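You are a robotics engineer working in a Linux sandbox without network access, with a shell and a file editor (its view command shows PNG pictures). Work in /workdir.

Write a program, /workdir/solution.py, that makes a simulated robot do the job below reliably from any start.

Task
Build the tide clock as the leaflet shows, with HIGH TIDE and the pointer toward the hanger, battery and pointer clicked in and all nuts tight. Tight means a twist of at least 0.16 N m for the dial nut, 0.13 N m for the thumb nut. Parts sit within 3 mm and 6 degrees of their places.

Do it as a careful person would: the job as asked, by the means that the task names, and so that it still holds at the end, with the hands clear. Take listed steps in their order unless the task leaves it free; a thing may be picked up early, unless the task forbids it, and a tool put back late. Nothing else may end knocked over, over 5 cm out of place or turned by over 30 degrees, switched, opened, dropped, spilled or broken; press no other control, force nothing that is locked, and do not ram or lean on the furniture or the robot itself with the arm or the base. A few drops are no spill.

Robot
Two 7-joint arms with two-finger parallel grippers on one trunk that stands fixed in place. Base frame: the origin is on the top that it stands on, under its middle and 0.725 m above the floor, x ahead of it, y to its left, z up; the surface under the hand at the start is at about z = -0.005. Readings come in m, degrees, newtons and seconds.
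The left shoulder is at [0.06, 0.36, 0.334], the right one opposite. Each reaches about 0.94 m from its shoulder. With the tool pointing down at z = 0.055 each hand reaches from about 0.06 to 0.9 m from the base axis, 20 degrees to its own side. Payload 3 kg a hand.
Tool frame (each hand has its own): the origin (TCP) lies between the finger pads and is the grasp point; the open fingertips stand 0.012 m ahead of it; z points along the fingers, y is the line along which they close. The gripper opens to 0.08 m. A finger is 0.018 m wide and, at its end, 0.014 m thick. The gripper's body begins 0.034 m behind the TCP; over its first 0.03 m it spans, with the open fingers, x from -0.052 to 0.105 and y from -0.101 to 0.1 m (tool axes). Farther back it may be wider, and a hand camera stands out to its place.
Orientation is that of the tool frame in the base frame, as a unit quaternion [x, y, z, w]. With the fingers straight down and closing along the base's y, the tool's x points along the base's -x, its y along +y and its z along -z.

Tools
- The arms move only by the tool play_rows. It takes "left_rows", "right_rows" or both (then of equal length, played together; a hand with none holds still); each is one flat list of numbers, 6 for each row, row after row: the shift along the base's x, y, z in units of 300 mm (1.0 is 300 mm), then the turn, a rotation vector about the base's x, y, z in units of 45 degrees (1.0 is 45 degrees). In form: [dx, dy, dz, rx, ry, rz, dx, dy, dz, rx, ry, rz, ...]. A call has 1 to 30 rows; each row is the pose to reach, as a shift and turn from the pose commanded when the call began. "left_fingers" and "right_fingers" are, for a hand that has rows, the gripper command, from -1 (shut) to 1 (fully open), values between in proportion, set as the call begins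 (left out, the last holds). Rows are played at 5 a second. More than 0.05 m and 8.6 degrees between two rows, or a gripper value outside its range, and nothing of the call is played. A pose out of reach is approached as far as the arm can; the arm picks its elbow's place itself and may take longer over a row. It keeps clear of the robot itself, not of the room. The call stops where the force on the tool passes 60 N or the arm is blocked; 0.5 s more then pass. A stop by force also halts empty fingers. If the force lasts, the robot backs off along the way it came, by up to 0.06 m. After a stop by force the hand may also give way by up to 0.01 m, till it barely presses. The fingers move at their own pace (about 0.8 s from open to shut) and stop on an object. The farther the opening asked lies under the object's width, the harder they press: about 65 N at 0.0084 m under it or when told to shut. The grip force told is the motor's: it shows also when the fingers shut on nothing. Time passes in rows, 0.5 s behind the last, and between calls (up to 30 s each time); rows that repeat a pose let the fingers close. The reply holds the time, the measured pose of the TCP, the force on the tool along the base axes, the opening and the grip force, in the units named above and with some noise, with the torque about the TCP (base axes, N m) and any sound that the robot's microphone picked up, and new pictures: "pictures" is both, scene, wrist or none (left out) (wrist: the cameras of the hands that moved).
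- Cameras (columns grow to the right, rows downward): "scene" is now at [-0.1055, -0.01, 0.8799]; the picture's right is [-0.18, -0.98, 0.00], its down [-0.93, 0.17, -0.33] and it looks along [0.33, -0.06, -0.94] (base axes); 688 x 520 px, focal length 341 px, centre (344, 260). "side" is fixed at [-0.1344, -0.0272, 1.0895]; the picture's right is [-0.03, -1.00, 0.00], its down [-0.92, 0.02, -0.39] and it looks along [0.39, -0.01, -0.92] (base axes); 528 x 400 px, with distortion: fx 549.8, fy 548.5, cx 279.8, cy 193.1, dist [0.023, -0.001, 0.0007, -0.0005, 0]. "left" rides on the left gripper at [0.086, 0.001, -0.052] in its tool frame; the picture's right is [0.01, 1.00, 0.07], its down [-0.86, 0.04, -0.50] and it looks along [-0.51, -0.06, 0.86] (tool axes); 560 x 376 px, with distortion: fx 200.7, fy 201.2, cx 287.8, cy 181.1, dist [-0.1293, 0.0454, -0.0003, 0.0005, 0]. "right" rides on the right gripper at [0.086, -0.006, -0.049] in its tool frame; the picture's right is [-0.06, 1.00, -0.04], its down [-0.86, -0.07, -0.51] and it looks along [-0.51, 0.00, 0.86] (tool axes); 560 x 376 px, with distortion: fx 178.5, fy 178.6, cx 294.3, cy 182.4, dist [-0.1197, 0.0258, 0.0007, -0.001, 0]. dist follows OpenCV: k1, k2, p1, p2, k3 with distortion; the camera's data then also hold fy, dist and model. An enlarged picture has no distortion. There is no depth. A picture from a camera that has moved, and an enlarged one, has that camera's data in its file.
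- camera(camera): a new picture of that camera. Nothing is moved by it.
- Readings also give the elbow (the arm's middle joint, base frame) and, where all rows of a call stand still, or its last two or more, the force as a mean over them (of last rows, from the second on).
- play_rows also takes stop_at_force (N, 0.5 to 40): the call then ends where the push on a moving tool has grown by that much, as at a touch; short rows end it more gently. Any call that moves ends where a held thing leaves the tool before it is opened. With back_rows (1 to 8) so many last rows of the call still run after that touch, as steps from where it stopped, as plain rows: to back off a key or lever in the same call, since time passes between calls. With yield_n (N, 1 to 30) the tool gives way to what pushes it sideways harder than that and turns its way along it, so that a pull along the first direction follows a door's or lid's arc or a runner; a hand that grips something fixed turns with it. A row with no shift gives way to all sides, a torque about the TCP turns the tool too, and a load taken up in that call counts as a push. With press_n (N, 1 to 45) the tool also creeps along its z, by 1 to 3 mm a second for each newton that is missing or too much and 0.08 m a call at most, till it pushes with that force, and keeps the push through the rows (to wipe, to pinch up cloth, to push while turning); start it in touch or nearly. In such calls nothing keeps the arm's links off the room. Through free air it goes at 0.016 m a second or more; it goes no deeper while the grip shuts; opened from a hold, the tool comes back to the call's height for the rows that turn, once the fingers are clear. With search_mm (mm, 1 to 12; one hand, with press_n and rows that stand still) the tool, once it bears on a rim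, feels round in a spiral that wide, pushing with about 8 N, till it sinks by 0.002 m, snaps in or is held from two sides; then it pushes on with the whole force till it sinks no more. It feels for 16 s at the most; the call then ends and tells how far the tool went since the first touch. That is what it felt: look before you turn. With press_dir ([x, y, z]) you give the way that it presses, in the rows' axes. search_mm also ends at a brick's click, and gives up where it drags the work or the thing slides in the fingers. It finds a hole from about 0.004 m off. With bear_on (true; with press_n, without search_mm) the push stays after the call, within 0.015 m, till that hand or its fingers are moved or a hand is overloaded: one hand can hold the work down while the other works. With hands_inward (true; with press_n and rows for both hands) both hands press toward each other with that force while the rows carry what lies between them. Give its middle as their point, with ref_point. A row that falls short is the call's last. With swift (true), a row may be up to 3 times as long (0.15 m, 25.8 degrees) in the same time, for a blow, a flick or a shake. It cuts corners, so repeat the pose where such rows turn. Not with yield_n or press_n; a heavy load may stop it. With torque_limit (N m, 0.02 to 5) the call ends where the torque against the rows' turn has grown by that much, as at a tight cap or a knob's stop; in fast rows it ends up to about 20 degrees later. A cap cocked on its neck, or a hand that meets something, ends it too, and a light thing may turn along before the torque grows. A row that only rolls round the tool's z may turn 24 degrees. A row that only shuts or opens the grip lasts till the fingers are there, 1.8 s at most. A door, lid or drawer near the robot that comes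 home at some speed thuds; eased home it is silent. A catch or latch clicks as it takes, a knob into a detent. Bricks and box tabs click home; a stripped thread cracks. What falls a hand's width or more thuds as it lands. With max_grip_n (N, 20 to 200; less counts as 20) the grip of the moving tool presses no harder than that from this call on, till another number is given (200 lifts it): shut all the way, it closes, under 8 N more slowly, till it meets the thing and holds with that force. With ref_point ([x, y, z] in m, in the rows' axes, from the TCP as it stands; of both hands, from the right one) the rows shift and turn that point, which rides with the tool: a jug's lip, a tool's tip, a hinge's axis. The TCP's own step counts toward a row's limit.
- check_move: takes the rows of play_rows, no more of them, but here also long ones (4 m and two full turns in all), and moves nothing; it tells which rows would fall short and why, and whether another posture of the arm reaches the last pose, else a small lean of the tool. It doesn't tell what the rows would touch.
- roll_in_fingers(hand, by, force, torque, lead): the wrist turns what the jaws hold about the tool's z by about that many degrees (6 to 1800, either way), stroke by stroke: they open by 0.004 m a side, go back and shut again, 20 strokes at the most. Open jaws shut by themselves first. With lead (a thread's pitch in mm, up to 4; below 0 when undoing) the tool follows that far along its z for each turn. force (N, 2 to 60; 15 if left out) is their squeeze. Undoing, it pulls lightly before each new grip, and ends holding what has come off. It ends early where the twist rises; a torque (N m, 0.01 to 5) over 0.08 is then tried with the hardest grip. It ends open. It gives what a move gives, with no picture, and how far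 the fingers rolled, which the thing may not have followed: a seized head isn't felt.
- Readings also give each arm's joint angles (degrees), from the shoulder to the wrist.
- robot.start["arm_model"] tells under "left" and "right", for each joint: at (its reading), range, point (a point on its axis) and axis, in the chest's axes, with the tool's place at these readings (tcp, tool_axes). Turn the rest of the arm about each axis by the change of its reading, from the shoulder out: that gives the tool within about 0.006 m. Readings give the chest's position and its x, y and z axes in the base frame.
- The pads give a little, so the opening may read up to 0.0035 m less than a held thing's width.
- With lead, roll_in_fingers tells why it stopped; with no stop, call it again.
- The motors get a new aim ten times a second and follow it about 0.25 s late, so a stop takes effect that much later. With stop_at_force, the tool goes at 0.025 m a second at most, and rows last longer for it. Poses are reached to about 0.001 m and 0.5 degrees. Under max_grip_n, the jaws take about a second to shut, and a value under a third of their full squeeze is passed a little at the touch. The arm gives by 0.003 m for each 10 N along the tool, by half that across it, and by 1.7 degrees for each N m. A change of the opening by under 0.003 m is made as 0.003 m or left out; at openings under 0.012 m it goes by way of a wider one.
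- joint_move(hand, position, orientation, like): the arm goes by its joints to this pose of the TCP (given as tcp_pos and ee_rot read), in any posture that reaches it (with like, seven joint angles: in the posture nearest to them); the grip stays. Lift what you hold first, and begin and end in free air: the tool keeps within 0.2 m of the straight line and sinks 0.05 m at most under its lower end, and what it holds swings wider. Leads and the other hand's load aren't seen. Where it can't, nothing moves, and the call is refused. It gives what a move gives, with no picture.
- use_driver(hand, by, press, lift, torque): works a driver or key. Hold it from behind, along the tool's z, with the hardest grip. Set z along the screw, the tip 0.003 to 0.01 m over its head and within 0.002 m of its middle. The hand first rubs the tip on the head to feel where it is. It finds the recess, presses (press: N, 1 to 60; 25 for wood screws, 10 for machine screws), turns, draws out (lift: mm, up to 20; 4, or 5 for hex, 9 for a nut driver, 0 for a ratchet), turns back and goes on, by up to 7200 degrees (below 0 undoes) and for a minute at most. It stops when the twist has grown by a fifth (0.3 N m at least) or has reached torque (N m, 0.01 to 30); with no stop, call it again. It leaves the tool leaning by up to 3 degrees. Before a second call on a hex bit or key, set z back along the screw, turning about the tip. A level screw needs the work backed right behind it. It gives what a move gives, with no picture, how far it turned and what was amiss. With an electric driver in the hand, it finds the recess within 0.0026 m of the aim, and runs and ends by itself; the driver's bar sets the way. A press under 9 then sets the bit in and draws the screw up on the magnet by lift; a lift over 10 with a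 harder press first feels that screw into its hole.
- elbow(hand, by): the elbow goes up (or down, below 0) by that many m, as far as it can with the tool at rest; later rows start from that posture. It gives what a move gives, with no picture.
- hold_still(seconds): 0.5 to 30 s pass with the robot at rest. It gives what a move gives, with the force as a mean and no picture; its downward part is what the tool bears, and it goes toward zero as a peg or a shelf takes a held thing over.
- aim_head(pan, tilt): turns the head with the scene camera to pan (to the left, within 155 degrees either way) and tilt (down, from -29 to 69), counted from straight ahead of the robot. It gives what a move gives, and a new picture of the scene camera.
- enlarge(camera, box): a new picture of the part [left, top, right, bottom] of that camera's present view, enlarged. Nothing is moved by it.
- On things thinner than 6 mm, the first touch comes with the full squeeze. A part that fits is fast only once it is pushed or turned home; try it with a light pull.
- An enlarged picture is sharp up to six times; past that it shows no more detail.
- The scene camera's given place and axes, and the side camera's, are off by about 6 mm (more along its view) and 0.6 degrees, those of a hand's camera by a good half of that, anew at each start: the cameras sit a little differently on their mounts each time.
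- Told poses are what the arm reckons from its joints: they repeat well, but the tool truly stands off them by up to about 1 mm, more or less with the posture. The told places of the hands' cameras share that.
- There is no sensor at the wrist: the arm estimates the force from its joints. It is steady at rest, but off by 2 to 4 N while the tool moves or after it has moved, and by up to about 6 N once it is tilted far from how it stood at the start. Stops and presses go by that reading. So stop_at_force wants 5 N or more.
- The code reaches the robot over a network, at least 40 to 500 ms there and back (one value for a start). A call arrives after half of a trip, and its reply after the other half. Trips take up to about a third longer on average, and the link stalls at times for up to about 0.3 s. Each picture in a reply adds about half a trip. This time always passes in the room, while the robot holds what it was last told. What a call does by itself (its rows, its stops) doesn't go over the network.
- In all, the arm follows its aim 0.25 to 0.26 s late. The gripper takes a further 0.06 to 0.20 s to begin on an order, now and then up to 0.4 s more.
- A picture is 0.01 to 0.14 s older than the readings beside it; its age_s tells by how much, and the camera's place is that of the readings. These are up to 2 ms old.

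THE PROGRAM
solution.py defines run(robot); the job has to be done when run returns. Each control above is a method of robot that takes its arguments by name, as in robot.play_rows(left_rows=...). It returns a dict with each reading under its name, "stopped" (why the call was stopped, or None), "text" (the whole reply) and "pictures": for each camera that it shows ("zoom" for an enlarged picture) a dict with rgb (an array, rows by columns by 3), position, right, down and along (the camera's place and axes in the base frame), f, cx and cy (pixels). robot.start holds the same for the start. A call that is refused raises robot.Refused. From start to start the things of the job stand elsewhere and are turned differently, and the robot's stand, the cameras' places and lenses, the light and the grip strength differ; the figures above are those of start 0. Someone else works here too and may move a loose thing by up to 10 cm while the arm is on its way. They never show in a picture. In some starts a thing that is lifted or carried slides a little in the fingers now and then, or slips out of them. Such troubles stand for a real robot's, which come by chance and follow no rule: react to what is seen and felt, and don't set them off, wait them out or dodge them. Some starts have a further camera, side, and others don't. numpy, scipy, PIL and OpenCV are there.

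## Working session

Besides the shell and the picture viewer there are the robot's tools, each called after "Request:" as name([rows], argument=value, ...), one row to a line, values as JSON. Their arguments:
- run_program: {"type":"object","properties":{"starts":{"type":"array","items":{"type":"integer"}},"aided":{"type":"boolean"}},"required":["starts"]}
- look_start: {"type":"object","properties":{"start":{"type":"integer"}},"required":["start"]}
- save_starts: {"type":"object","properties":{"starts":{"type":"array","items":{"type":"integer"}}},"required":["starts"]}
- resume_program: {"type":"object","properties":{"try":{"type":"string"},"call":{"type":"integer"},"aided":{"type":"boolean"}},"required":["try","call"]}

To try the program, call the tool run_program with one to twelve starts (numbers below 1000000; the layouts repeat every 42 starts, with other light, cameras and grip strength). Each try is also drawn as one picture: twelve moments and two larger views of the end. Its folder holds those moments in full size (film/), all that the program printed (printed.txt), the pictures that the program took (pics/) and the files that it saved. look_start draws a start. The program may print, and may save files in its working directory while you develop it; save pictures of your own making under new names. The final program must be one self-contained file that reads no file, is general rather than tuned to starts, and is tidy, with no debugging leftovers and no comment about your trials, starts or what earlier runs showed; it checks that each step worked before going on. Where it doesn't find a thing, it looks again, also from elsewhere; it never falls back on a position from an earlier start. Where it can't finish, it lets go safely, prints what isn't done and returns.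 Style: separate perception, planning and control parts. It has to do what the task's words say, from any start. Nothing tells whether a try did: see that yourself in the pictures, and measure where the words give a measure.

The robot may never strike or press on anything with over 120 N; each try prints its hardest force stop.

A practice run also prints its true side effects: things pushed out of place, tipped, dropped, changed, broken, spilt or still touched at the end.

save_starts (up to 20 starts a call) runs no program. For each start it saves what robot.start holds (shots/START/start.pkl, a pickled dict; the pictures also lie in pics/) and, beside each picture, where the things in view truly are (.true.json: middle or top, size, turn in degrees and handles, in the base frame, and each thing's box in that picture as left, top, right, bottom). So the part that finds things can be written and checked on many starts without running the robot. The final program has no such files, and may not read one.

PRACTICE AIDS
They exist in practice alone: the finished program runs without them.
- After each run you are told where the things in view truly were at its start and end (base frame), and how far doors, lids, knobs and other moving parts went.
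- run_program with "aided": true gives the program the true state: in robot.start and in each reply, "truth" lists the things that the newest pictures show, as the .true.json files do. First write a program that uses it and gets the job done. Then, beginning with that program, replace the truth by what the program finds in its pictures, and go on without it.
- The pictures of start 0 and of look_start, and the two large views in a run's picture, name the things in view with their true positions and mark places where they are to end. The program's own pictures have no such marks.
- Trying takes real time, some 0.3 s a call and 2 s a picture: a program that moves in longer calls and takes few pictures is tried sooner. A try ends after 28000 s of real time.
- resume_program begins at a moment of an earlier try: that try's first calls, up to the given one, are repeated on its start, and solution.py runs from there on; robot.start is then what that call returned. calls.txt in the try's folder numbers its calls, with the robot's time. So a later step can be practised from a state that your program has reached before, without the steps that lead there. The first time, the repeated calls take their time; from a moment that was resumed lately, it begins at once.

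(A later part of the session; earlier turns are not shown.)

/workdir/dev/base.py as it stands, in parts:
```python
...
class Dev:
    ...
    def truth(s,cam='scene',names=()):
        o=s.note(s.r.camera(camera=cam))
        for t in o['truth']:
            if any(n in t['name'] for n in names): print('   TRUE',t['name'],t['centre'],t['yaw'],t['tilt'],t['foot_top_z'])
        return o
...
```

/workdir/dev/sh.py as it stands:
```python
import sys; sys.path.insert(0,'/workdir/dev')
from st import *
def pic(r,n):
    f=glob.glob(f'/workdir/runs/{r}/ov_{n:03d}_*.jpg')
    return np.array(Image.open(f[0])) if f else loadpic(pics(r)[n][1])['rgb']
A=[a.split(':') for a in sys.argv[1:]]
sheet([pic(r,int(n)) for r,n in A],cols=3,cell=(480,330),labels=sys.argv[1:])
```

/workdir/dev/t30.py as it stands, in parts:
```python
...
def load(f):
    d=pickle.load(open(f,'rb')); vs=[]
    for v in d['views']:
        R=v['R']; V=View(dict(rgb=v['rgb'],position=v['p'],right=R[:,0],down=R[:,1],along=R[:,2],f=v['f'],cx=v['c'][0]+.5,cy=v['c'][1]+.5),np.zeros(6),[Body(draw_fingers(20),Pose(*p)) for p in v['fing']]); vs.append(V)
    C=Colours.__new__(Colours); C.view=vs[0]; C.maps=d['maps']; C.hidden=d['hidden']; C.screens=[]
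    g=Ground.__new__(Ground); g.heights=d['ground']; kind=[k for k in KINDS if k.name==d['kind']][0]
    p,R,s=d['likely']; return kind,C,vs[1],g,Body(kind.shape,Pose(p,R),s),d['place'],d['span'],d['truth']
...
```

```bash
cd /workdir && grep -E "PRINT|  move |seen (case|thumb)|tell_lie" runs/050_start105/log.txt | awk '$1>400 && $1<790' | cut -c1-150 | head -30; Q=1 W=200 ./lf 050_start105 772 784 | grep -v check; cat src/k_arm.py
```

```text
429  658   move right clock [-17.5 -65.2   4.5] 165 pitch 0.0 cost0.85
467  718   move right clock [0 0 6] 300 pitch 0.0 cost0.00
477  737 PRINT Setback: the right hand did not get through: stopped in row 5 (right hand): the held thing left the tool; the commanded pose is now the
494  750   seen case [429.1 157.5 -7.2] yaw173.2 sc0.64 ERR[23.8 -10.5 -0.2] y-0.8
494  750   seen thumb nut [333.1 79.2 -7.2] yaw0.0 sc0.92 ERR[21.1 -12.8 -0.2] truetilt180
506  774   tell_lie thumb nut [311.5 91.4 -7.2] yaw-1.8 d [-0.1 0.0 -0.0] sc0.70 n170 ERR[-0.5 -0.6 -0.2] truetilt180
508  774   move right clock [0 0 6] 240 pitch 0.0 cost0.01
714 1081   tell_lie thumb nut [337.0 184.7 49.5] yaw-1.2 tilt2.5 d [-0.7 0.1 0.3] sc0.67 n163 ERR[-0.0 0.7 0.5] truetilt180
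716 1081   move left clock [0 0 6] 210 pitch 0.0 cost1.07
729 1101 PRINT Setback: the left hand did not get through: stopped in row 3 (left hand): the held thing left the tool; the commanded pose is now the m
744 1110   seen case [496.5 27.5 -7.2] yaw117.8 sc0.68 ERR[24.9 -11.9 -0.2] y-0.2
758 1142   tell_lie thumb nut [437.2 103.9 49.2] yaw-9.6 tilt3.9 d [-0.9 -0.1 0.2] sc0.63 n165 ERR[-0.8 -0.1 0.2] truetilt180
760 1142   move left clock [0 0 6] 150 pitch 0.0 cost3.38
779 1166 PRINT Setback: the case does not show where it was seen
782 1174 PRINT Setback: the left hand did not get through: stopped in row 2 (left hand): the force on the tool changed by as much as was asked; the co
784 1178 PRINT Setback: the left hand did not get through: stopped in row 2 (left hand): the force on the tool changed by as much as was asked; the co
786 1181 PRINT Setback: the left hand did not get through: stopped in row 2 (left hand): the force on the tool changed by as much as was asked; the co
788 1184 PRINT Setback: the left hand did not get through: stopped in row 2 (left hand): the force on the tool changed by as much as was asked; the co
773 1161   . l 4 [510.0 3.2 211.1] F [1.1 1.1 -8.7] Tz 0.16 w19.7 q [18, 14, 21, 121, -7, 46, 11] 
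774 1161   find_again False case [496.5 27.5 -7.2] yaw117.8 sc0.68 ERR[-13.6 54.1 -23.2] y2.8 truetilt58
775 1161   find_again False case [496.5 27.5 -7.2] yaw117.8 sc0.68 ERR[-13.6 53.1 -23.2] y2.8 truetilt58
777 1166   . l 3 [449.6 40.9 186.7] F [0.2 -1.0 -8.4] Tz 0.29 w19.7 q [17, 6, 23, 136, -3, 39, 10] 
778 1166   find_again False case [496.5 27.5 -7.2] yaw117.8 sc0.68 ERR[45.5 14.8 0.8] y1.8 truetilt58
779 1166   find_again False case [496.5 27.5 -7.2] yaw117.8 sc0.68 ERR[45.5 14.8 0.8] y1.8 truetilt58
779 1166 >> free_hands  real2080
779 1166 >> set_down   real2080
781 1172   . l 5 [347.4 40.7 94.4] F [1.8 -1.3 -4.6] Tz 0.07 w19.7 q [25, 10, 21, 151, -10, 20, 47] 
782 1174   . l 3 [347.2 40.5 69.6] F [1.6 -0.1 -4.2] Tz 0.32 w19.7 q [27, 14, 18, 150, -15, 17, 51] stopped in row 2 (left hand): FORCE
782 1174 PRINT Setback: the left hand did not get through: stopped in row 2 (left hand): the force on the tool changed by as much as was asked; the commanded pose now lies on the row's line, as far al
782 1174 >> free_hands  real2107
783 1175   . l 1 [346.9 41.0 94.0] F [-0.6 1.3 -5.0] Tz 0.08 w19.7 q [24, 10, 22, 150, -10, 21, 47] 
783 1175 >> set_down   real2111
784 1178   . l 3 [347.5 40.6 70.0] F [0.9 1.4 -4.5] Tz 0.03 w19.7 q [27, 14, 18, 150, -16, 17, 51] stopped in row 2 (left hand): FORCE
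784 1178 PRINT Setback: the left hand did not get through: stopped in row 2 (left hand): the force on the tool changed by as much as was asked; the commanded pose now lies on the row's line, as far al
784 1178 >> free_hands  real2118
# ======================================================================================
# Control: arms and cameras
# ======================================================================================

GIVE = vec(0.15, 0.15, 0.3) * MM  # how far an arm with its tool pointing down yields for each newton
TOUCH_FORCE, GUARD_FORCE = 6.0, 10.0
ROLL_STEP = 23.5
CLEAR_HEIGHT = 0.36


class Setback(Exception):
    """A step did not work out and may be tried again."""


class Camera:
    """A camera on a carrier. error is how it truly sits on its mount, tone how the table looks to it."""

    def __init__(self, robot, name, picture, carrier):
        self.robot, self.name = robot, name
        self.mount = carrier.inverse() @ camera_pose(picture)
        self.frame = vec(*picture["rgb"].shape[1::-1])
        self.focal, self.centre = picture["f"], vec(picture["cx"], picture["cy"])
        self.bend = picture.get("dist", (0, 0))[:2]
        self.half_angle = math.degrees(math.atan2(min(self.centre[1], self.frame[1] - self.centre[1]), self.focal))
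        self.error = np.zeros(6)
        self.tone = None

    def box(self, carrier, points, margin):
        """The part of the picture that holds some points and a margin round them."""
        local = (carrier @ self.mount).local(points)
        depth = np.maximum(local[:, 2:], 0.03)
        flat = local[:, :2] / depth
        square = np.minimum((flat ** 2).sum(axis=1, keepdims=True), 2.5)
        pixels = flat * (1 + self.bend[0] * square + self.bend[1] * square ** 2) * self.focal + self.centre
        low = np.clip((pixels - margin * self.focal / depth).min(axis=0), 0, self.frame)
        high = np.clip((pixels + margin * self.focal / depth).max(axis=0), 0, self.frame)
        sides = self.frame * max(*((high - low) / self.frame), 1 / 6)
        corner = np.clip((low + high - sides) / 2, 0, self.frame - sides)
        return *corner, *(corner + sides)

    def look(self, carrier, points=None, margin=0.0, screens=()):
        box = (0, 0, *self.frame) if points is None else self.box(carrier, points, margin)
        reply = self.robot.enlarge(camera=self.name, box=[int(value) for value in box])
        return View(reply["pictures"]["zoom"], self.error, screens)


def encode(start, poses):
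    """Poses as the robot's rows, counted from a commanded pose; turns run on past half a circle."""
    rows, last = [], np.zeros(3)
    for pose in poses:
        rotvec = turn_between(start.R, pose.R)
        other = rotvec - 360 * unit(rotvec)
        last = other if np.linalg.norm(other - last) < np.linalg.norm(rotvec - last) else rotvec
        rows += [*((pose.p - start.p) / 0.3), *(last / 45)]
    return [float(value) for value in rows]


class Arm:
    """One arm with its gripper and camera. aim is the pose last commanded, pose the one last measured.

    load is the thing in the fingers, with its body placed in the tool frame.
    """

    def __init__(self, robot, hand, room):
        self.robot, self.hand, self.room = robot, hand, room
        self.heard_click = False
        self.read(robot.start)
        self.aim = self.pose
        self.camera = Camera(robot, hand, robot.start["pictures"][hand], self.pose)
        self.load = None
        self.parked = False
        self.calibrated = False

    def read(self, reply):
        self.pose = Pose(vec(*reply[self.hand + "_tcp_pos"]), Rotation.from_quat(reply[self.hand + "_ee_rot"]).as_matrix())
        self.elbow = vec(*reply[self.hand + "_elbow"])
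        self.force = vec(*reply[self.hand + "_ft_force"])
        self.twist = reply[self.hand + "_ft_torque"][2]
        self.opening = reply[self.hand + "_grip_width"]
        self.heard_click |= any(line.startswith("heard") and ("snap" in line or "click" in line)
                                for line in reply["text"].splitlines())

    @property
    def bulk(self):
        return Bulk(self.opening, self.load and self.load.body)

    @property
    def fingers(self):
        return Body(draw_fingers(round(self.opening / MM)), self.pose)

    @property
    def carried(self):
        return self.load.body.at(self.pose @ self.load.body.pose)

    @property
    def elbow_room(self):
        return self.room.walls.distance(self.elbow[None], 1.0)[0]

    def look(self, points=None, margin=0.0):
        return self.camera.look(self.pose, points, margin, [self.fingers, self.carried] if self.load else [self.fingers])

    def reaches(self, poses):
        """Whether the robot says that it can follow these rows from where it stands."""
        lowest = int(np.argmin([pose.p[2] for pose in poses]))
        picks = sorted({lowest, *np.linspace(len(poses) - 1, 0, 29).round().astype(int)})
        try:
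            reply = self.robot.check_move(**{self.hand + "_rows": encode(self.aim, [poses[k] for k in picks])})
        except self.robot.Refused:
            return False
        return "fall short" not in reply["text"]

    def play(self, poses, opening=None, **options):
        """Plays one call of rows and tells why it stopped early, if it did."""
        options[self.hand + "_rows"] = encode(self.aim, poses)
        if opening is not None:
            options[self.hand + "_fingers"] = float(np.clip(opening / 0.04 - 1, -1, 1))
        reply = self.robot.play_rows(**options)
        self.read(reply)
        self.parked = False
        stopped = reply["stopped"]
        if stopped and "row's line" in stopped:
            way = unit(poses[-1].p - self.aim.p)
            self.aim = Pose(self.aim.p + way * (way @ (self.pose.p - self.aim.p)), poses[-1].R)
        elif stopped or "out of reach" in reply["text"]:
            self.aim = self.pose
        else:
            self.aim = poses[-1]
        return stopped

    def set_fingers(self, opening):
        self.play([self.aim], opening)

    def raise_elbow(self):
        """Brings back an elbow that has drifted aside."""
        posture = Posture(self.hand, self.aim)
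        aside = abs((self.elbow - posture.shoulder) @ heading(posture.swing + 90))
        if aside > (0.04 if self.elbow_room < 0.3 else 0.12):
            self.read(self.robot.elbow(hand=self.hand, by=0.3))

    def follow(self, poses, opening=None, **options):
        """Moves through free air."""
        stopped = self.play(poses, opening, **options)
        if stopped or np.linalg.norm(self.pose.p - poses[-1].p) > 0.006:
            raise Setback(f"the {self.hand} hand did not get through: {stopped or 'out of reach'}")

    def go(self, goal, opening=None):
        """Moves in a straight line; unless that is upward, slowly and ready to stop at a touch."""
        guard = {} if goal.p[2] > self.aim.p[2] + 0.002 else {"stop_at_force": GUARD_FORCE}
        self.follow(straight(self.aim, goal, 0.025), opening, **guard)

    def way(self, goal, bulk, then=()):
        """Rows that lead to a pose clear of the room, if the robot can follow them and some more."""
        routes = itertools.islice(self.room.routes(self.hand, self.aim, goal, bulk), 6)
        return next((rows for rows in routes if self.reaches([*rows, *then])), None)

    def walk(self, rows, opening=None):
        """Follows rows through free air, in short legs while the elbow is near a wall."""
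        while rows:
            count = int(np.clip((self.elbow_room - 0.12) / 0.02, 4, 24))
            self.follow(rows[:count], opening)
            rows = rows[count:]
            if rows:
                self.raise_elbow()

    def travel(self, goal, opening=None, then=()):
        """Goes to a pose by a clear way from which some more rows can be followed; tells if there was such a way."""
        if len(straight(self.aim.at_height(goal.p[2]), goal, 3 * MM)) > 1 or opening is not None:
            self.raise_elbow()
            bulk = replace(self.bulk, opening=max(self.opening, opening or 0))
            rows = self.way(goal, bulk, then)
            if not rows:
                return False
            above = goal.at_height(max(goal.p[2], self.room.travel_height(goal, bulk)))
            rows = [row for row in rows if flat_distance(row.p, goal.p) > 1e-5 or row.p[2] > above.p[2] - 1e-5]
            self.walk([*rows, above], opening)
        if abs(goal.p[2] - self.aim.p[2]) > 0.5 * MM:
            self.go(goal)
        return True

    def rise(self, extra=0.0):
        """Goes straight up to the height of travel, or as far as the arm can."""
        height = self.room.travel_height(self.aim, self.bulk) + extra
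        stopped = height > self.aim.p[2] and self.play(straight(self.aim, self.aim.at_height(height), 0.025))
        if stopped:
            raise Setback(f"the {self.hand} hand was stopped on its way up: {stopped}")

    def swing_to(self, pose):
        """Goes a short way by the joints, to the posture with the elbow straight up."""
        posture, side = Posture(self.hand, pose), np.sign(SHOULDERS[self.hand][1])
        like = vec(-side * posture.swing, -10, 0, 121, 0, 70, side * (posture.yaw - posture.swing - 180))
        reply = self.robot.joint_move(hand=self.hand, position=pose.p.tolist(), like=like.tolist(),
                                      orientation=Rotation.from_matrix(pose.R).as_quat().tolist())
        self.read(reply)
        self.aim = self.pose if reply["stopped"] else pose
        if reply["stopped"]:
            raise Setback(f"the {self.hand} arm did not get through: {reply['stopped']}")

    def way_to_park(self):
        return next(filter(None, (self.way(place, self.bulk) for place in self.room.parking_places(self.hand))), None)

    def park(self):
        """Takes the arm out of the way of the other one and of the head's view, first unwinding it if it is stuck."""
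        if self.parked:
            return
        self.raise_elbow()
        rows = self.way_to_park()
        if not rows:
            self.rise(0.15)
            self.swing_to(Pose(self.aim.at_height(CLEAR_HEIGHT).p, pointing_down(Posture(self.hand, self.aim).swing + 180)))
            rows = self.way_to_park()
        if not rows:
            raise Setback(f"the {self.hand} arm finds no way to its parking place")
        low = sum(row.p[2] < 0.22 for row in rows)
        self.walk(rows[:low])
        for pose in reversed(rows[low:][::-4]):
            self.swing_to(pose)
        self.parked = True

    def bear_down(self, force):
        """Aims so far under the tool that the arm's give presses with a force; tells whether something bears it."""
        depth = force * GIVE[2]
        self.play(straight(self.aim, self.aim.at_height(self.pose.p[2] - depth), 2 * MM))
        return self.pose.p[2] - self.aim.p[2] > 0.55 * depth

    def push(self, force, unloaded):
        """Shifts the aim until the tool pushes with a force, counted from the reading that it gave unloaded."""
        start = self.pose.p
        for _ in range(3):
            missing = force - (unloaded - self.force)
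            missing[np.abs(missing) < 3] = 0
            if not missing.any() or np.linalg.norm(self.pose.p - start) > 1.5 * MM:
                return
            if self.play(straight(self.aim, self.aim.shifted(np.clip(missing, -25, 25) * GIVE), 2 * MM)):
                return

    def ease_off(self):
        """Takes the push off the tool, so that it does not spring forward when it lets go."""
        if np.linalg.norm(self.aim.p - self.pose.p) > 5 * MM:
            self.play([Pose(self.pose.p, self.aim.R)])
        self.play([Pose(self.pose.p, self.aim.R)])

    def feel_down(self, z, step=1.5 * MM):
        """Lowers the tool gently toward a height, and tells whether it came to bear on something."""
        for _ in range(12):
            if self.aim.p[2] < z + 0.1 * MM:
                return False
            stopped = self.play(straight(self.aim, self.aim.at_height(z), step)[:30], stop_at_force=TOUCH_FORCE)
            if stopped and "force" not in stopped:
                raise Setback(f"the {self.hand} hand was stopped on its way down: {stopped}")
            if (stopped or self.pose.p[2] > self.aim.p[2] + 0.8 * MM) and self.bear_down(TOUCH_FORCE):
                return True
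        raise Setback(f"the {self.hand} hand cannot get low enough")

    def roll(self, angle, opening=None, end=None):
        """Rolls the upright tool, anticlockwise from above; it may open first, and go on to a point afterwards."""
        count = max(math.ceil(abs(angle) / ROLL_STEP), 1)
        rows = [self.aim.nudged(vec(0, 0, 0, 0, 0, angle * (k + 1) / count)) for k in range(count)]
        stopped = self.play([self.aim, self.aim, *rows, Pose(end, rows[-1].R)] if opening else rows, opening)
        if stopped:
            raise Setback(f"the {self.hand} hand was stopped while turning: {stopped}")
```

```bash
cd /workdir && Q=1 W=170 ./lf 050_start71 30 47 | grep -v check | head -14; grep -E "PRINT|  move |= watch|= gauge|= run|= tight|>> tighten|>> fit_part|inspect" runs/050_start71/log.txt | cut -c1-130 | awk '{ if($0~/= watch/){printf "%s:%s ",$1,$NF} else print}' | head -70
```

```text
 30   48   find_again True case [159.0 96.4 -5.0] yaw-9.9 sc0.89 ERR[0.5 -0.8 1.0] y0.1
 32   54   . r 17 [161.6 73.7 98.4] F [-2.1 -1.6 -0.1] Tz 0.09 w0.0 q [-34, -26, 117, 144, 47, 32, -87] 
 33   56   . elbow r 0 [161.5 73.5 98.1] F [-1.1 -1.5 -1.8] Tz 0.06 w0.0 q [-64, -13, 144, 147, 20, 24, -68] right hand out of reach, : row 1
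 34   58   . r 9 [146.3 34.6 83.4] F [-0.5 -1.3 -0.5] Tz 0.05 w0.0 q [-49, -14, 133, 154, 30, 20, -24] 
 35   60   . r 2 [147.1 34.2 56.3] F [0.8 -0.5 -1.8] Tz 0.3 w0.0 q [-79, -15, 161, 154, 20, 13, -17] 
 36   62   . r 25 [147.0 34.5 52.0] F [-0.4 -1.4 -0.7] Tz 0.22 w0.0 q [-80, -16, 162, 153, 22, 13, -18] right hand out of reach, : row 6 (row 6: meet the robot's body; sh
 37   63   . r 21 [147.0 34.5 52.0] F [-0.4 -1.3 -0.7] Tz 0.22 w0.0 q [-80, -16, 162, 153, 22, 13, -18] right hand out of reach, : row 2 (row 2: meet the robot's body; sh
 38   64   . r 21 [147.0 34.5 52.0] F [-0.4 -1.3 -0.8] Tz 0.22 w0.0 q [-80, -16, 162, 153, 22, 13, -18] right hand out of reach, : row 2 (row 2: meet the robot's body; sh
 39   65   . r 21 [147.0 34.5 52.0] F [-0.5 -1.4 -0.8] Tz 0.23 w0.0 q [-80, -16, 162, 153, 22, 13, -18] right hand out of reach, : row 2 (row 2: meet the robot's body; sh
 40   66   . r 21 [147.0 34.5 52.0] F [-0.4 -1.4 -0.7] Tz 0.22 w0.0 q [-80, -16, 162, 153, 22, 13, -18] right hand out of reach, : row 2 (row 2: meet the robot's body; sh
 41   67   . r 21 [147.0 34.5 52.0] F [-0.4 -1.5 -0.8] Tz 0.23 w0.0 q [-80, -16, 162, 153, 22, 13, -18] right hand out of reach, : row 2 (row 2: meet the robot's body; sh
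 42   68   . r 21 [147.0 34.5 52.0] F [-0.3 -1.5 -0.7] Tz 0.23 w0.0 q [-80, -16, 162, 153, 22, 13, -18] right hand out of reach, : row 2 (row 2: meet the robot's body; sh
 43   69   . r 21 [147.0 34.5 52.0] F [-0.3 -1.3 -0.7] Tz 0.22 w0.0 q [-80, -16, 162, 153, 22, 13, -18] right hand out of reach, : row 2 (row 2: meet the robot's body; sh
 44   70   . r 21 [147.0 34.5 52.0] F [-0.3 -1.3 -0.6] Tz 0.22 w0.0 q [-80, -16, 162, 153, 22, 13, -18] right hand out of reach, : row 2 (row 2: meet the robot's body; sh
 16   10 >> fit_part movement  real58
 47   73 PRINT Setback: the right hand cannot get low enough
 58   81 >> fit_part movement  real157
 88  138   move right clock [ 0  0 28] 195 pitch 0.0 cost0.06
115  170   inspect movement [158.6 97.3 0.3] yaw-10.9 d [-0.3 0.1 0.1] sc0.66 n199 ERR[-0.1 -0.5 0.3] y-0.9
115  170 >> fit_part battery  real256
141  180   move right table [0. 0. 4.] 90 pitch -21 cost0.53
172  222   move right clock [18.8  0.   4. ] 180 pitch 0.0 cost1.78
208  267   inspect battery [153.6 78.1 11.1] yaw-10.4 d [-0.3 -0.1 0.0] sc0.67 n112 ERR[-2.4 0.1 -0.2] y-1.4 truetilt11
208  267 >> fit_part dial  real370
215  271   move right clock [ 53.3 -30.8   5. ] 420 pitch 0.0 cost1.22
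241  300   inspect dial [158.2 97.8 26.1] yaw-9.1 d [-0.1 -0.2 0.1] sc0.89 n181 ERR[-0.8 -0.2 0.1] y-1.1
241  300 >> fit_part dial nut  real411
289  350   move left clock [0.  0.  2.5] 60 pitch 0.0 cost3.81
310  380   = gauge_nut 5.42
313:0.21 315:1.10 319  393   = gauge_nut 4.18
322:0.09 324:0.31 328  405   = gauge_nut 3.76
331:-0.10 333:0.21 337  417   = gauge_nut 3.46
340:-0.23 342:0.19 346  429   = gauge_nut 1.35
349:-0.08 351:0.16 355  441   = gauge_nut 1.53
358:-0.21 360:-0.40 362:0.40 366  453   = gauge_nut 0.71
369:-0.08 371:0.25 373:-0.21 375:0.04 377:-0.02 379:0.11 381:-0.05 383:-0.08 385:-0.13 387:0.14 389:-0.02 391:-0.50 393:0.28 395:-1.12 397:0.90 399:0.69 403  476   = gauge_nut 1.55
406:0.62 408:-0.75 410:0.04 412:0.11 414:0.74 416:0.18 418:0.17 420:0.41 422:0.19 424:1.27 426:0.22 428:1.00 430:8.42 430  490   = run_stroke True gap -0.34
430  490 >> tighten dial nut real767
433:-0.12 439:-0.09 441:0.10 444:-0.05 452:0.06 456:0.11 456  513   = tighten False
458:6.89 458  514   = run_stroke True gap -0.52
458  514 >> tighten dial nut real833
464:8.90 467:-1.10 475:2.81 483:4.95 487:1.43 491:None 491  544   = tighten None
491  544 PRINT Setback: the clock has moved away under the hand
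509  555 >> fit_part dial nut  real929
514  565   inspect dial nut [162.3 93.2 28.0] yaw-53.8 d [-0.1 0.2 0.0] sc0.64 n90 ERR[0.3 -0.8 -1.0]
522  578   = gauge_nut 0.31
525:11.58 525  580   = run_stroke True gap -0.16
525  580 >> tighten dial nut real960
528:9.40 532:9.87 540:2.88 545:10.89 545  597   = tighten True
554  604   inspect dial nut [160.2 95.9 28.5] yaw-109.1 d [0.2 -0.0 -0.1] sc0.82 n90 ERR[0.2 -0.1 -0.5]
554  604 >> fit_part pointer  real1022
564  615   move left table [0.  0.  6.8] 60 pitch -30 cost0.75
576  635 PRINT Setback: the left hand did not get through: out of reach
578  638 PRINT Setback: the left hand did not get through: out of reach
580  640 PRINT Setback: the left hand did not get through: out of reach
582  643 PRINT Setback: the left hand did not get through: out of reach
584  645 PRINT Setback: the left hand did not get through: out of reach
586  648 PRINT Setback: the left hand did not get through: out of reach
588  650 PRINT Setback: the left hand did not get through: out of reach
590  653 PRINT Setback: the left hand did not get through: out of reach
592  655 PRINT Setback: the left hand did not get through: out of reach
594  658 PRINT Setback: the left hand did not get through: out of reach
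596  660 PRINT Setback: the left hand did not get through: out of reach
598  662 PRINT Setback: the left hand did not get through: out of reach
600  665 PRINT Setback: the left hand did not get through: out of reach
602  667 PRINT Setback: the left hand did not get through: out of reach
604  670 PRINT Setback: the left hand did not get through: out of reach
606  672 PRINT Setback: the left hand did not get through: out of reach
606  672 PRINT Not done: pointer, ring, first thumb nut, second thumb nut
```

```bash
cd /workdir && Q=1 W=150 ./lf 050_start71 427 467 | grep -v "check\|= watch"; python - <<'E'
import pickle
T=pickle.load(open('/workdir/runs/050_start71/truth.pkl','rb'))
for n in (403,424,428,430,433,439,441,444,452,456,458,464,467,475,483,487,491,525,528,532,540,545):
    d={t['name']:t for t in T.get(n,[])}
    print(n,[ (d[k]['yaw'] if k in d else None) for k in ('wooden clock case','clock movement','tide dial','dial nut')],end='; ')
E
Q=1 W=330 ./lf 050_start71 573 578; python dev/sh.py 050_start71:428 050_start71:433 050_start71:444 050_start71:458 050_start71:475 050_start71:491
```

```text
427  489   . l 1 [159.1 94.7 42.9] F [-0.9 2.6 8.3] Tz 0.09 w15.9 q [-42, -16, 130, 166, 73, 15, -144] 
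428  489   watch_turning case [161.6 95.3 -5.8] yaw-15.8 d [0.3 -0.7 -0.2] sc0.65 n279 ERR[-0.9 -1.5 0.2] y0.2
428  489   watch_turning case [161.6 95.3 -5.8] yaw-15.8 d [0.3 -0.7 -0.2] sc0.65 n279 ERR[-0.9 -1.5 0.2] y0.2
428  489   watch_turning case [161.6 95.3 -5.8] yaw-15.8 d [0.3 -0.7 -0.2] sc0.65 n279 ERR[-0.9 -1.5 0.2] y0.2
428  489   watch_turning case [161.6 95.3 -5.8] yaw-15.8 d [0.3 -0.7 -0.2] sc0.65 n279 ERR[-0.9 -1.5 0.2] y0.2
429  490   . l 1 [159.2 94.2 42.9] F [-4.7 3.9 28.9] Tz -0.07 w15.9 q [-43, -16, 131, 166, 72, 14, -158] 
430  490   watch_turning case [161.9 94.0 -5.8] yaw-16.0 d [0.2 -1.4 -0.1] sc0.23 n298 ERR[-1.0 -0.8 0.2] y8.0
430  490   watch_turning case [161.9 94.0 -5.8] yaw-14.4 d [0.2 -1.4 -0.2] sc0.23 n299 ERR[-1.0 -0.8 0.2] y9.6
430  490   watch_turning case [161.9 94.0 -5.8] yaw-24.2 d [0.1 -1.5 -0.1] sc0.67 n277 ERR[-1.0 -0.7 0.2] y-0.2
430  490   watch_turning case [161.8 94.2 -5.7] yaw-25.5 d [0.1 -1.2 -0.0] sc0.54 n276 ERR[-1.0 -0.5 0.3] y-1.5
430  490   = run_stroke True gap -0.34
430  490 >> tighten dial nut real767
431  493   . l 4 [159.1 94.4 48.8] F [0.3 -0.8 -1.3] Tz -0.13 w15.9 q [-41, -14, 128, 167, 67, 13, -154] 
432  494   . l 1 [159.1 94.3 48.6] F [-0.6 -0.2 -2.0] Tz -0.07 w15.9 q [-42, -13, 129, 168, 65, 13, -163] 
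433  494   watch_turning case [162.7 94.9 -5.8] yaw-24.1 d [0.7 0.9 -0.1] sc0.49 n290 ERR[-0.2 0.2 0.2] y-0.1
433  494   watch_turning case [162.7 94.9 -5.8] yaw-24.1 d [0.7 0.9 -0.1] sc0.49 n290 ERR[-0.2 0.2 0.2] y-0.1
434  494   . l 1 [159.0 94.3 48.5] F [-0.6 -0.2 -2.0] Tz -0.08 w15.9 q [-42, -13, 129, 168, 65, 13, -162] 
435  497   . l 11 [163.0 94.6 45.9] F [-1.3 -2.9 12.0] Tz 0.0 w25.7 q [-28, -23, 120, 165, 85, 18, 4] 
436  498   . l 1 [164.4 95.0 45.8] F [1.0 -2.2 13.3] Tz -0.04 w16.1 q [-29, -23, 120, 165, 85, 19, 4] 
437  499   . l 1 [164.4 95.0 45.7] F [-1.6 -2.9 21.4] Tz -0.04 w16.1 q [-29, -23, 120, 165, 85, 19, 5] 
438  500   . l 1 [164.0 95.0 45.6] F [0.4 0.7 19.6] Tz 0.02 w16.1 q [-28, -23, 120, 165, 85, 19, -5] 
439  500   watch_turning case [162.8 94.9 -5.8] yaw-24.0 d [-0.0 0.0 -0.2] sc0.43 n304 ERR[-0.1 0.2 0.2] y0.0
439  500   watch_turning case [162.8 94.9 -5.8] yaw-24.0 d [-0.0 0.0 -0.2] sc0.43 n304 ERR[-0.1 0.2 0.2] y0.0
440  501   . l 1 [164.3 95.0 45.6] F [-3.5 -2.2 22.8] Tz 0.1 w16.1 q [-29, -22, 121, 165, 85, 18, -16] 
441  501   watch_turning case [163.0 95.0 -6.0] yaw-24.1 d [0.3 -0.0 -0.4] sc0.44 n306 ERR[0.1 0.2 -0.0] y-0.1
441  501   watch_turning case [163.0 95.0 -6.0] yaw-24.1 d [0.3 -0.0 -0.4] sc0.44 n306 ERR[0.1 0.2 -0.0] y-0.1
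442  502   . l 1 [164.4 95.0 45.6] F [0.3 0.3 18.3] Tz 0.07 w16.1 q [-29, -23, 121, 165, 85, 18, -16] 
443  503   . l 1 [163.2 94.6 42.3] F [1.4 -1.8 0.5] Tz 0.13 w16.1 q [-31, -23, 122, 165, 88, 19, -29] 
444  503   watch_turning case [162.6 95.0 -6.0] yaw-24.1 d [-0.0 -0.1 -0.3] sc0.48 n309 ERR[-0.2 -0.7 0.0] y-0.1
444  503   watch_turning case [162.6 95.0 -6.0] yaw-24.0 d [0.0 -0.1 -0.3] sc0.48 n309 ERR[-0.2 -0.7 0.0] y-0.0
445  504   . l 1 [163.3 94.6 42.5] F [1.6 -1.7 0.5] Tz 0.12 w16.1 q [-31, -23, 122, 165, 88, 19, -29] 
446  506   . l 5 [163.5 94.7 43.5] F [0.5 -1.3 -2.2] Tz -0.04 w26.0 q [-29, -24, 121, 165, 86, 19, 18] 
447  507   . l 1 [163.5 94.7 43.5] F [0.5 -1.4 -2.2] Tz 0.0 w15.9 q [-29, -24, 121, 165, 86, 19, 18] 
448  508   . l 1 [163.5 94.7 43.5] F [-0.8 -1.5 9.9] Tz -0.08 w15.9 q [-29, -24, 121, 165, 86, 19, 19] 
449  508   . l 1 [163.6 94.7 43.5] F [0.3 -1.7 -0.9] Tz 0.05 w15.9 q [-29, -24, 121, 165, 86, 19, 19] 
450  509   . l 1 [163.5 94.7 43.5] F [-0.1 -2.1 0.6] Tz -0.04 w15.9 q [-29, -24, 121, 165, 86, 19, 19] 
451  510   . l 1 [163.7 95.1 43.5] F [-3.4 -0.7 11.9] Tz -0.1 w15.9 q [-29, -24, 121, 165, 87, 19, 8] 
452  510   watch_turning case [162.6 95.3 -5.9] yaw-24.1 d [0.2 0.2 -0.3] sc0.65 n263 ERR[-0.3 -0.4 0.1] y-0.1
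452  510   watch_turning case [162.6 95.3 -5.9] yaw-24.1 d [0.2 0.2 -0.3] sc0.65 n263 ERR[-0.3 -0.4 0.1] y-0.1
453  511   . l 2 [163.2 94.9 44.1] F [-0.7 -2.7 -2.8] Tz -0.06 w15.9 q [-29, -24, 121, 165, 87, 19, 8] 
454  512   . l 1 [162.8 95.0 43.4] F [-1.0 -2.6 6.5] Tz -0.06 w15.9 q [-29, -24, 121, 165, 87, 19, 8] 
455  513   . l 1 [163.3 94.0 43.3] F [-0.9 -3.4 11.3] Tz 0.14 w15.9 q [-29, -24, 121, 165, 87, 19, -2] 
456  513   watch_turning case [162.4 95.1 -5.4] yaw-24.2 d [-0.0 -0.2 0.2] sc0.49 n297 ERR[-0.5 -0.6 0.6] y-0.2
456  513   watch_turning case [162.5 95.3 -5.6] yaw-24.1 d [0.1 -0.1 0.0] sc0.49 n298 ERR[-0.4 -0.5 0.4] y-0.1
456  513   = tighten False
456  513 >> run_down dial nut real829
457  514   . l 1 [162.2 94.5 43.5] F [0.0 -1.4 4.7] Tz 0.06 w15.9 q [-30, -23, 122, 165, 87, 19, -18] 
458  514   watch_turning case [161.7 94.6 -5.9] yaw-26.0 d [-0.9 -0.5 -0.3] sc0.47 n307 ERR[1.3 -3.5 0.1] y6.0
458  514   watch_turning case [161.7 94.6 -5.9] yaw-25.0 d [-0.9 -0.5 -0.3] sc0.14 n305 ERR[1.3 -3.5 0.1] y7.0
458  514   watch_turning case [161.6 94.7 -5.9] yaw-31.1 d [-0.9 -0.5 -0.2] sc0.56 n304 ERR[1.2 -3.4 0.1] y0.9
458  514   watch_turning case [161.6 94.7 -5.9] yaw-31.1 d [-0.9 -0.5 -0.2] sc0.56 n304 ERR[1.2 -3.3 0.1] y0.9
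458  514   = run_stroke True gap -0.52
458  514 >> tighten dial nut real833
459  515   . l 1 [162.0 94.7 43.5] F [1.3 -1.6 -1.0] Tz 0.04 w15.9 q [-30, -23, 122, 165, 87, 19, -18] 
460  519   . l 5 [162.0 95.0 43.1] F [2.0 -0.4 -1.3] Tz -0.04 w25.7 q [-28, -25, 121, 165, 86, 19, 29] 
461  520   . l 1 [162.0 94.9 43.0] F [2.1 -0.2 -1.5] Tz -0.06 w15.6 q [-28, -25, 121, 165, 87, 19, 29] 
462  520   . l 1 [162.0 94.9 43.0] F [1.2 1.2 6.4] Tz -0.14 w15.6 q [-28, -25, 121, 165, 87, 19, 29] 
463  521   . l 1 [162.1 95.3 42.8] F [-9.2 4.7 27.0] Tz -0.02 w15.6 q [-28, -24, 121, 165, 88, 19, 18] 
464  521   watch_turning case [160.6 95.2 -5.3] yaw-30.6 d [-0.8 0.4 0.4] sc0.34 n238 ERR[-2.0 -3.0 0.7] y7.4
464  521   watch_turning case [160.7 95.3 -5.3] yaw-30.9 d [-0.7 0.5 0.4] sc0.33 n238 ERR[-2.0 -3.0 0.7] y7.1
464  521   watch_turning case [163.5 95.7 -5.9] yaw-40.0 d [2.0 0.8 -0.3] sc0.38 n242 ERR[0.8 -2.5 0.1] y-2.0
464  521   watch_turning case [163.4 95.7 -5.9] yaw-40.0 d [2.0 0.8 -0.3] sc0.41 n242 ERR[0.8 -2.5 0.1] y-2.0
465  523   . l 3 [160.3 95.1 46.0] F [0.2 -0.1 -1.2] Tz -0.03 w15.6 q [-27, -23, 120, 166, 86, 18, 19] 
466  524   . l 1 [160.3 95.3 46.5] F [-0.6 -1.3 0.0] Tz 0.07 w15.6 q [-27, -23, 120, 166, 86, 18, 9] 
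467  524   watch_turning case [163.6 95.3 -4.5] yaw-38.9 d [0.4 -0.4 1.2] sc0.31 n244 ERR[2.2 -3.1 1.5] y8.1
467  524   watch_turning case [163.6 95.3 -4.5] yaw-39.0 d [0.4 -0.4 1.1] sc0.31 n244 ERR[2.3 -3.1 1.5] y8.0
467  524   watch_turning case [163.0 96.2 -4.1] yaw-43.0 d [-0.2 0.5 1.5] sc0.15 n242 ERR[1.7 -2.1 1.9] y4.0
467  524   watch_turning case [163.0 95.3 -4.3] yaw-44.4 d [-0.2 -0.4 1.4] sc0.06 n240 ERR[1.6 -3.0 1.7] y2.6
403 [-11.0, -11.0, -9.0, 91.0]; 424 [-15.0, -15.0, -12.0, -59.0]; 428 [-16.0, -16.0, -14.0, -89.0]; 430 [-24.0, -25.0, -22.0, -104.0]; 433 [-24.0, -34.0, -32.0, -114.0]; 439 [-24.0, -41.0, -39.0, -122.0]; 441 [-24.0, -50.0, -48.0, -132.0]; 444 [-24.0, -60.0, -58.0, -142.0]; 452 [-24.0, -70.0, -68.0, -152.0]; 456 [-24.0, -79.0, -77.0, -162.0]; 458 [-32.0, -91.0, -89.0, -176.0]; 464 [-38.0, -97.0, -95.0, 178.0]; 467 [-47.0, -107.0, -105.0, 168.0]; 475 [-47.0, -106.0, -104.0, 166.0]; 483 [-54.0, -113.0, -111.0, 159.0]; 487 [-55.0, -114.0, -112.0, 150.0]; 491 [-55.0, -114.0, -112.0, 142.0]; 525 [-70.0, -129.0, -127.0, 127.0]; 528 [-80.0, -139.0, -137.0, 117.0]; 532 [-90.0, -149.0, -147.0, 106.0]; 540 [-100.0, -158.0, -157.0, 96.0]; 545 [-111.0, -169.0, -168.0, 85.0]; 573  627   . check left ok
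574  631   . l 18 [351.3 -60.4 92.8] F [0.5 -1.1 -0.7] Tz -0.13 w11.2 q [41, 18, 16, 144, 20, 3, -50] 
575  634   . l 11 [388.2 76.0 92.3] F [0.3 -0.6 -0.2] Tz 0.02 w11.2 q [8, 21, 38, 162, 24, -32, -25] 
576  635   . l 3 [388.7 75.9 71.6] F [1.3 -1.3 0.6] Tz -0.05 w11.2 q [41, 22, 0, 161, 0, -33, 0] left hand out of reach, : row 2 (row 2: joint 6 at its end (1 is at the shoulder); short by 0.016 m and 0.0 degrees)
576  635 PRINT Setback: the left hand did not get through: out of reach
576  635 >> free_hands  real1063
577  636   . l 1 [388.8 75.9 92.7] F [0.9 0.9 -0.8] Tz -0.24 w11.2 q [40, 17, 0, 163, 0, -30, 0] 
577  636 >> set_down   real1064
578  638   . l 3 [389.4 75.5 68.3] F [-0.4 0.2 -1.2] Tz -0.11 w11.2 q [41, 23, 0, 161, 0, -33, 0] left hand out of reach, : row 2 (row 2: joint 6 at its end (1 is at the shoulder); short by 0.012 m and 0.0 degrees)
578  638 PRINT Setback: the left hand did not get through: out of reach
578  638 >> free_hands  real1067
```

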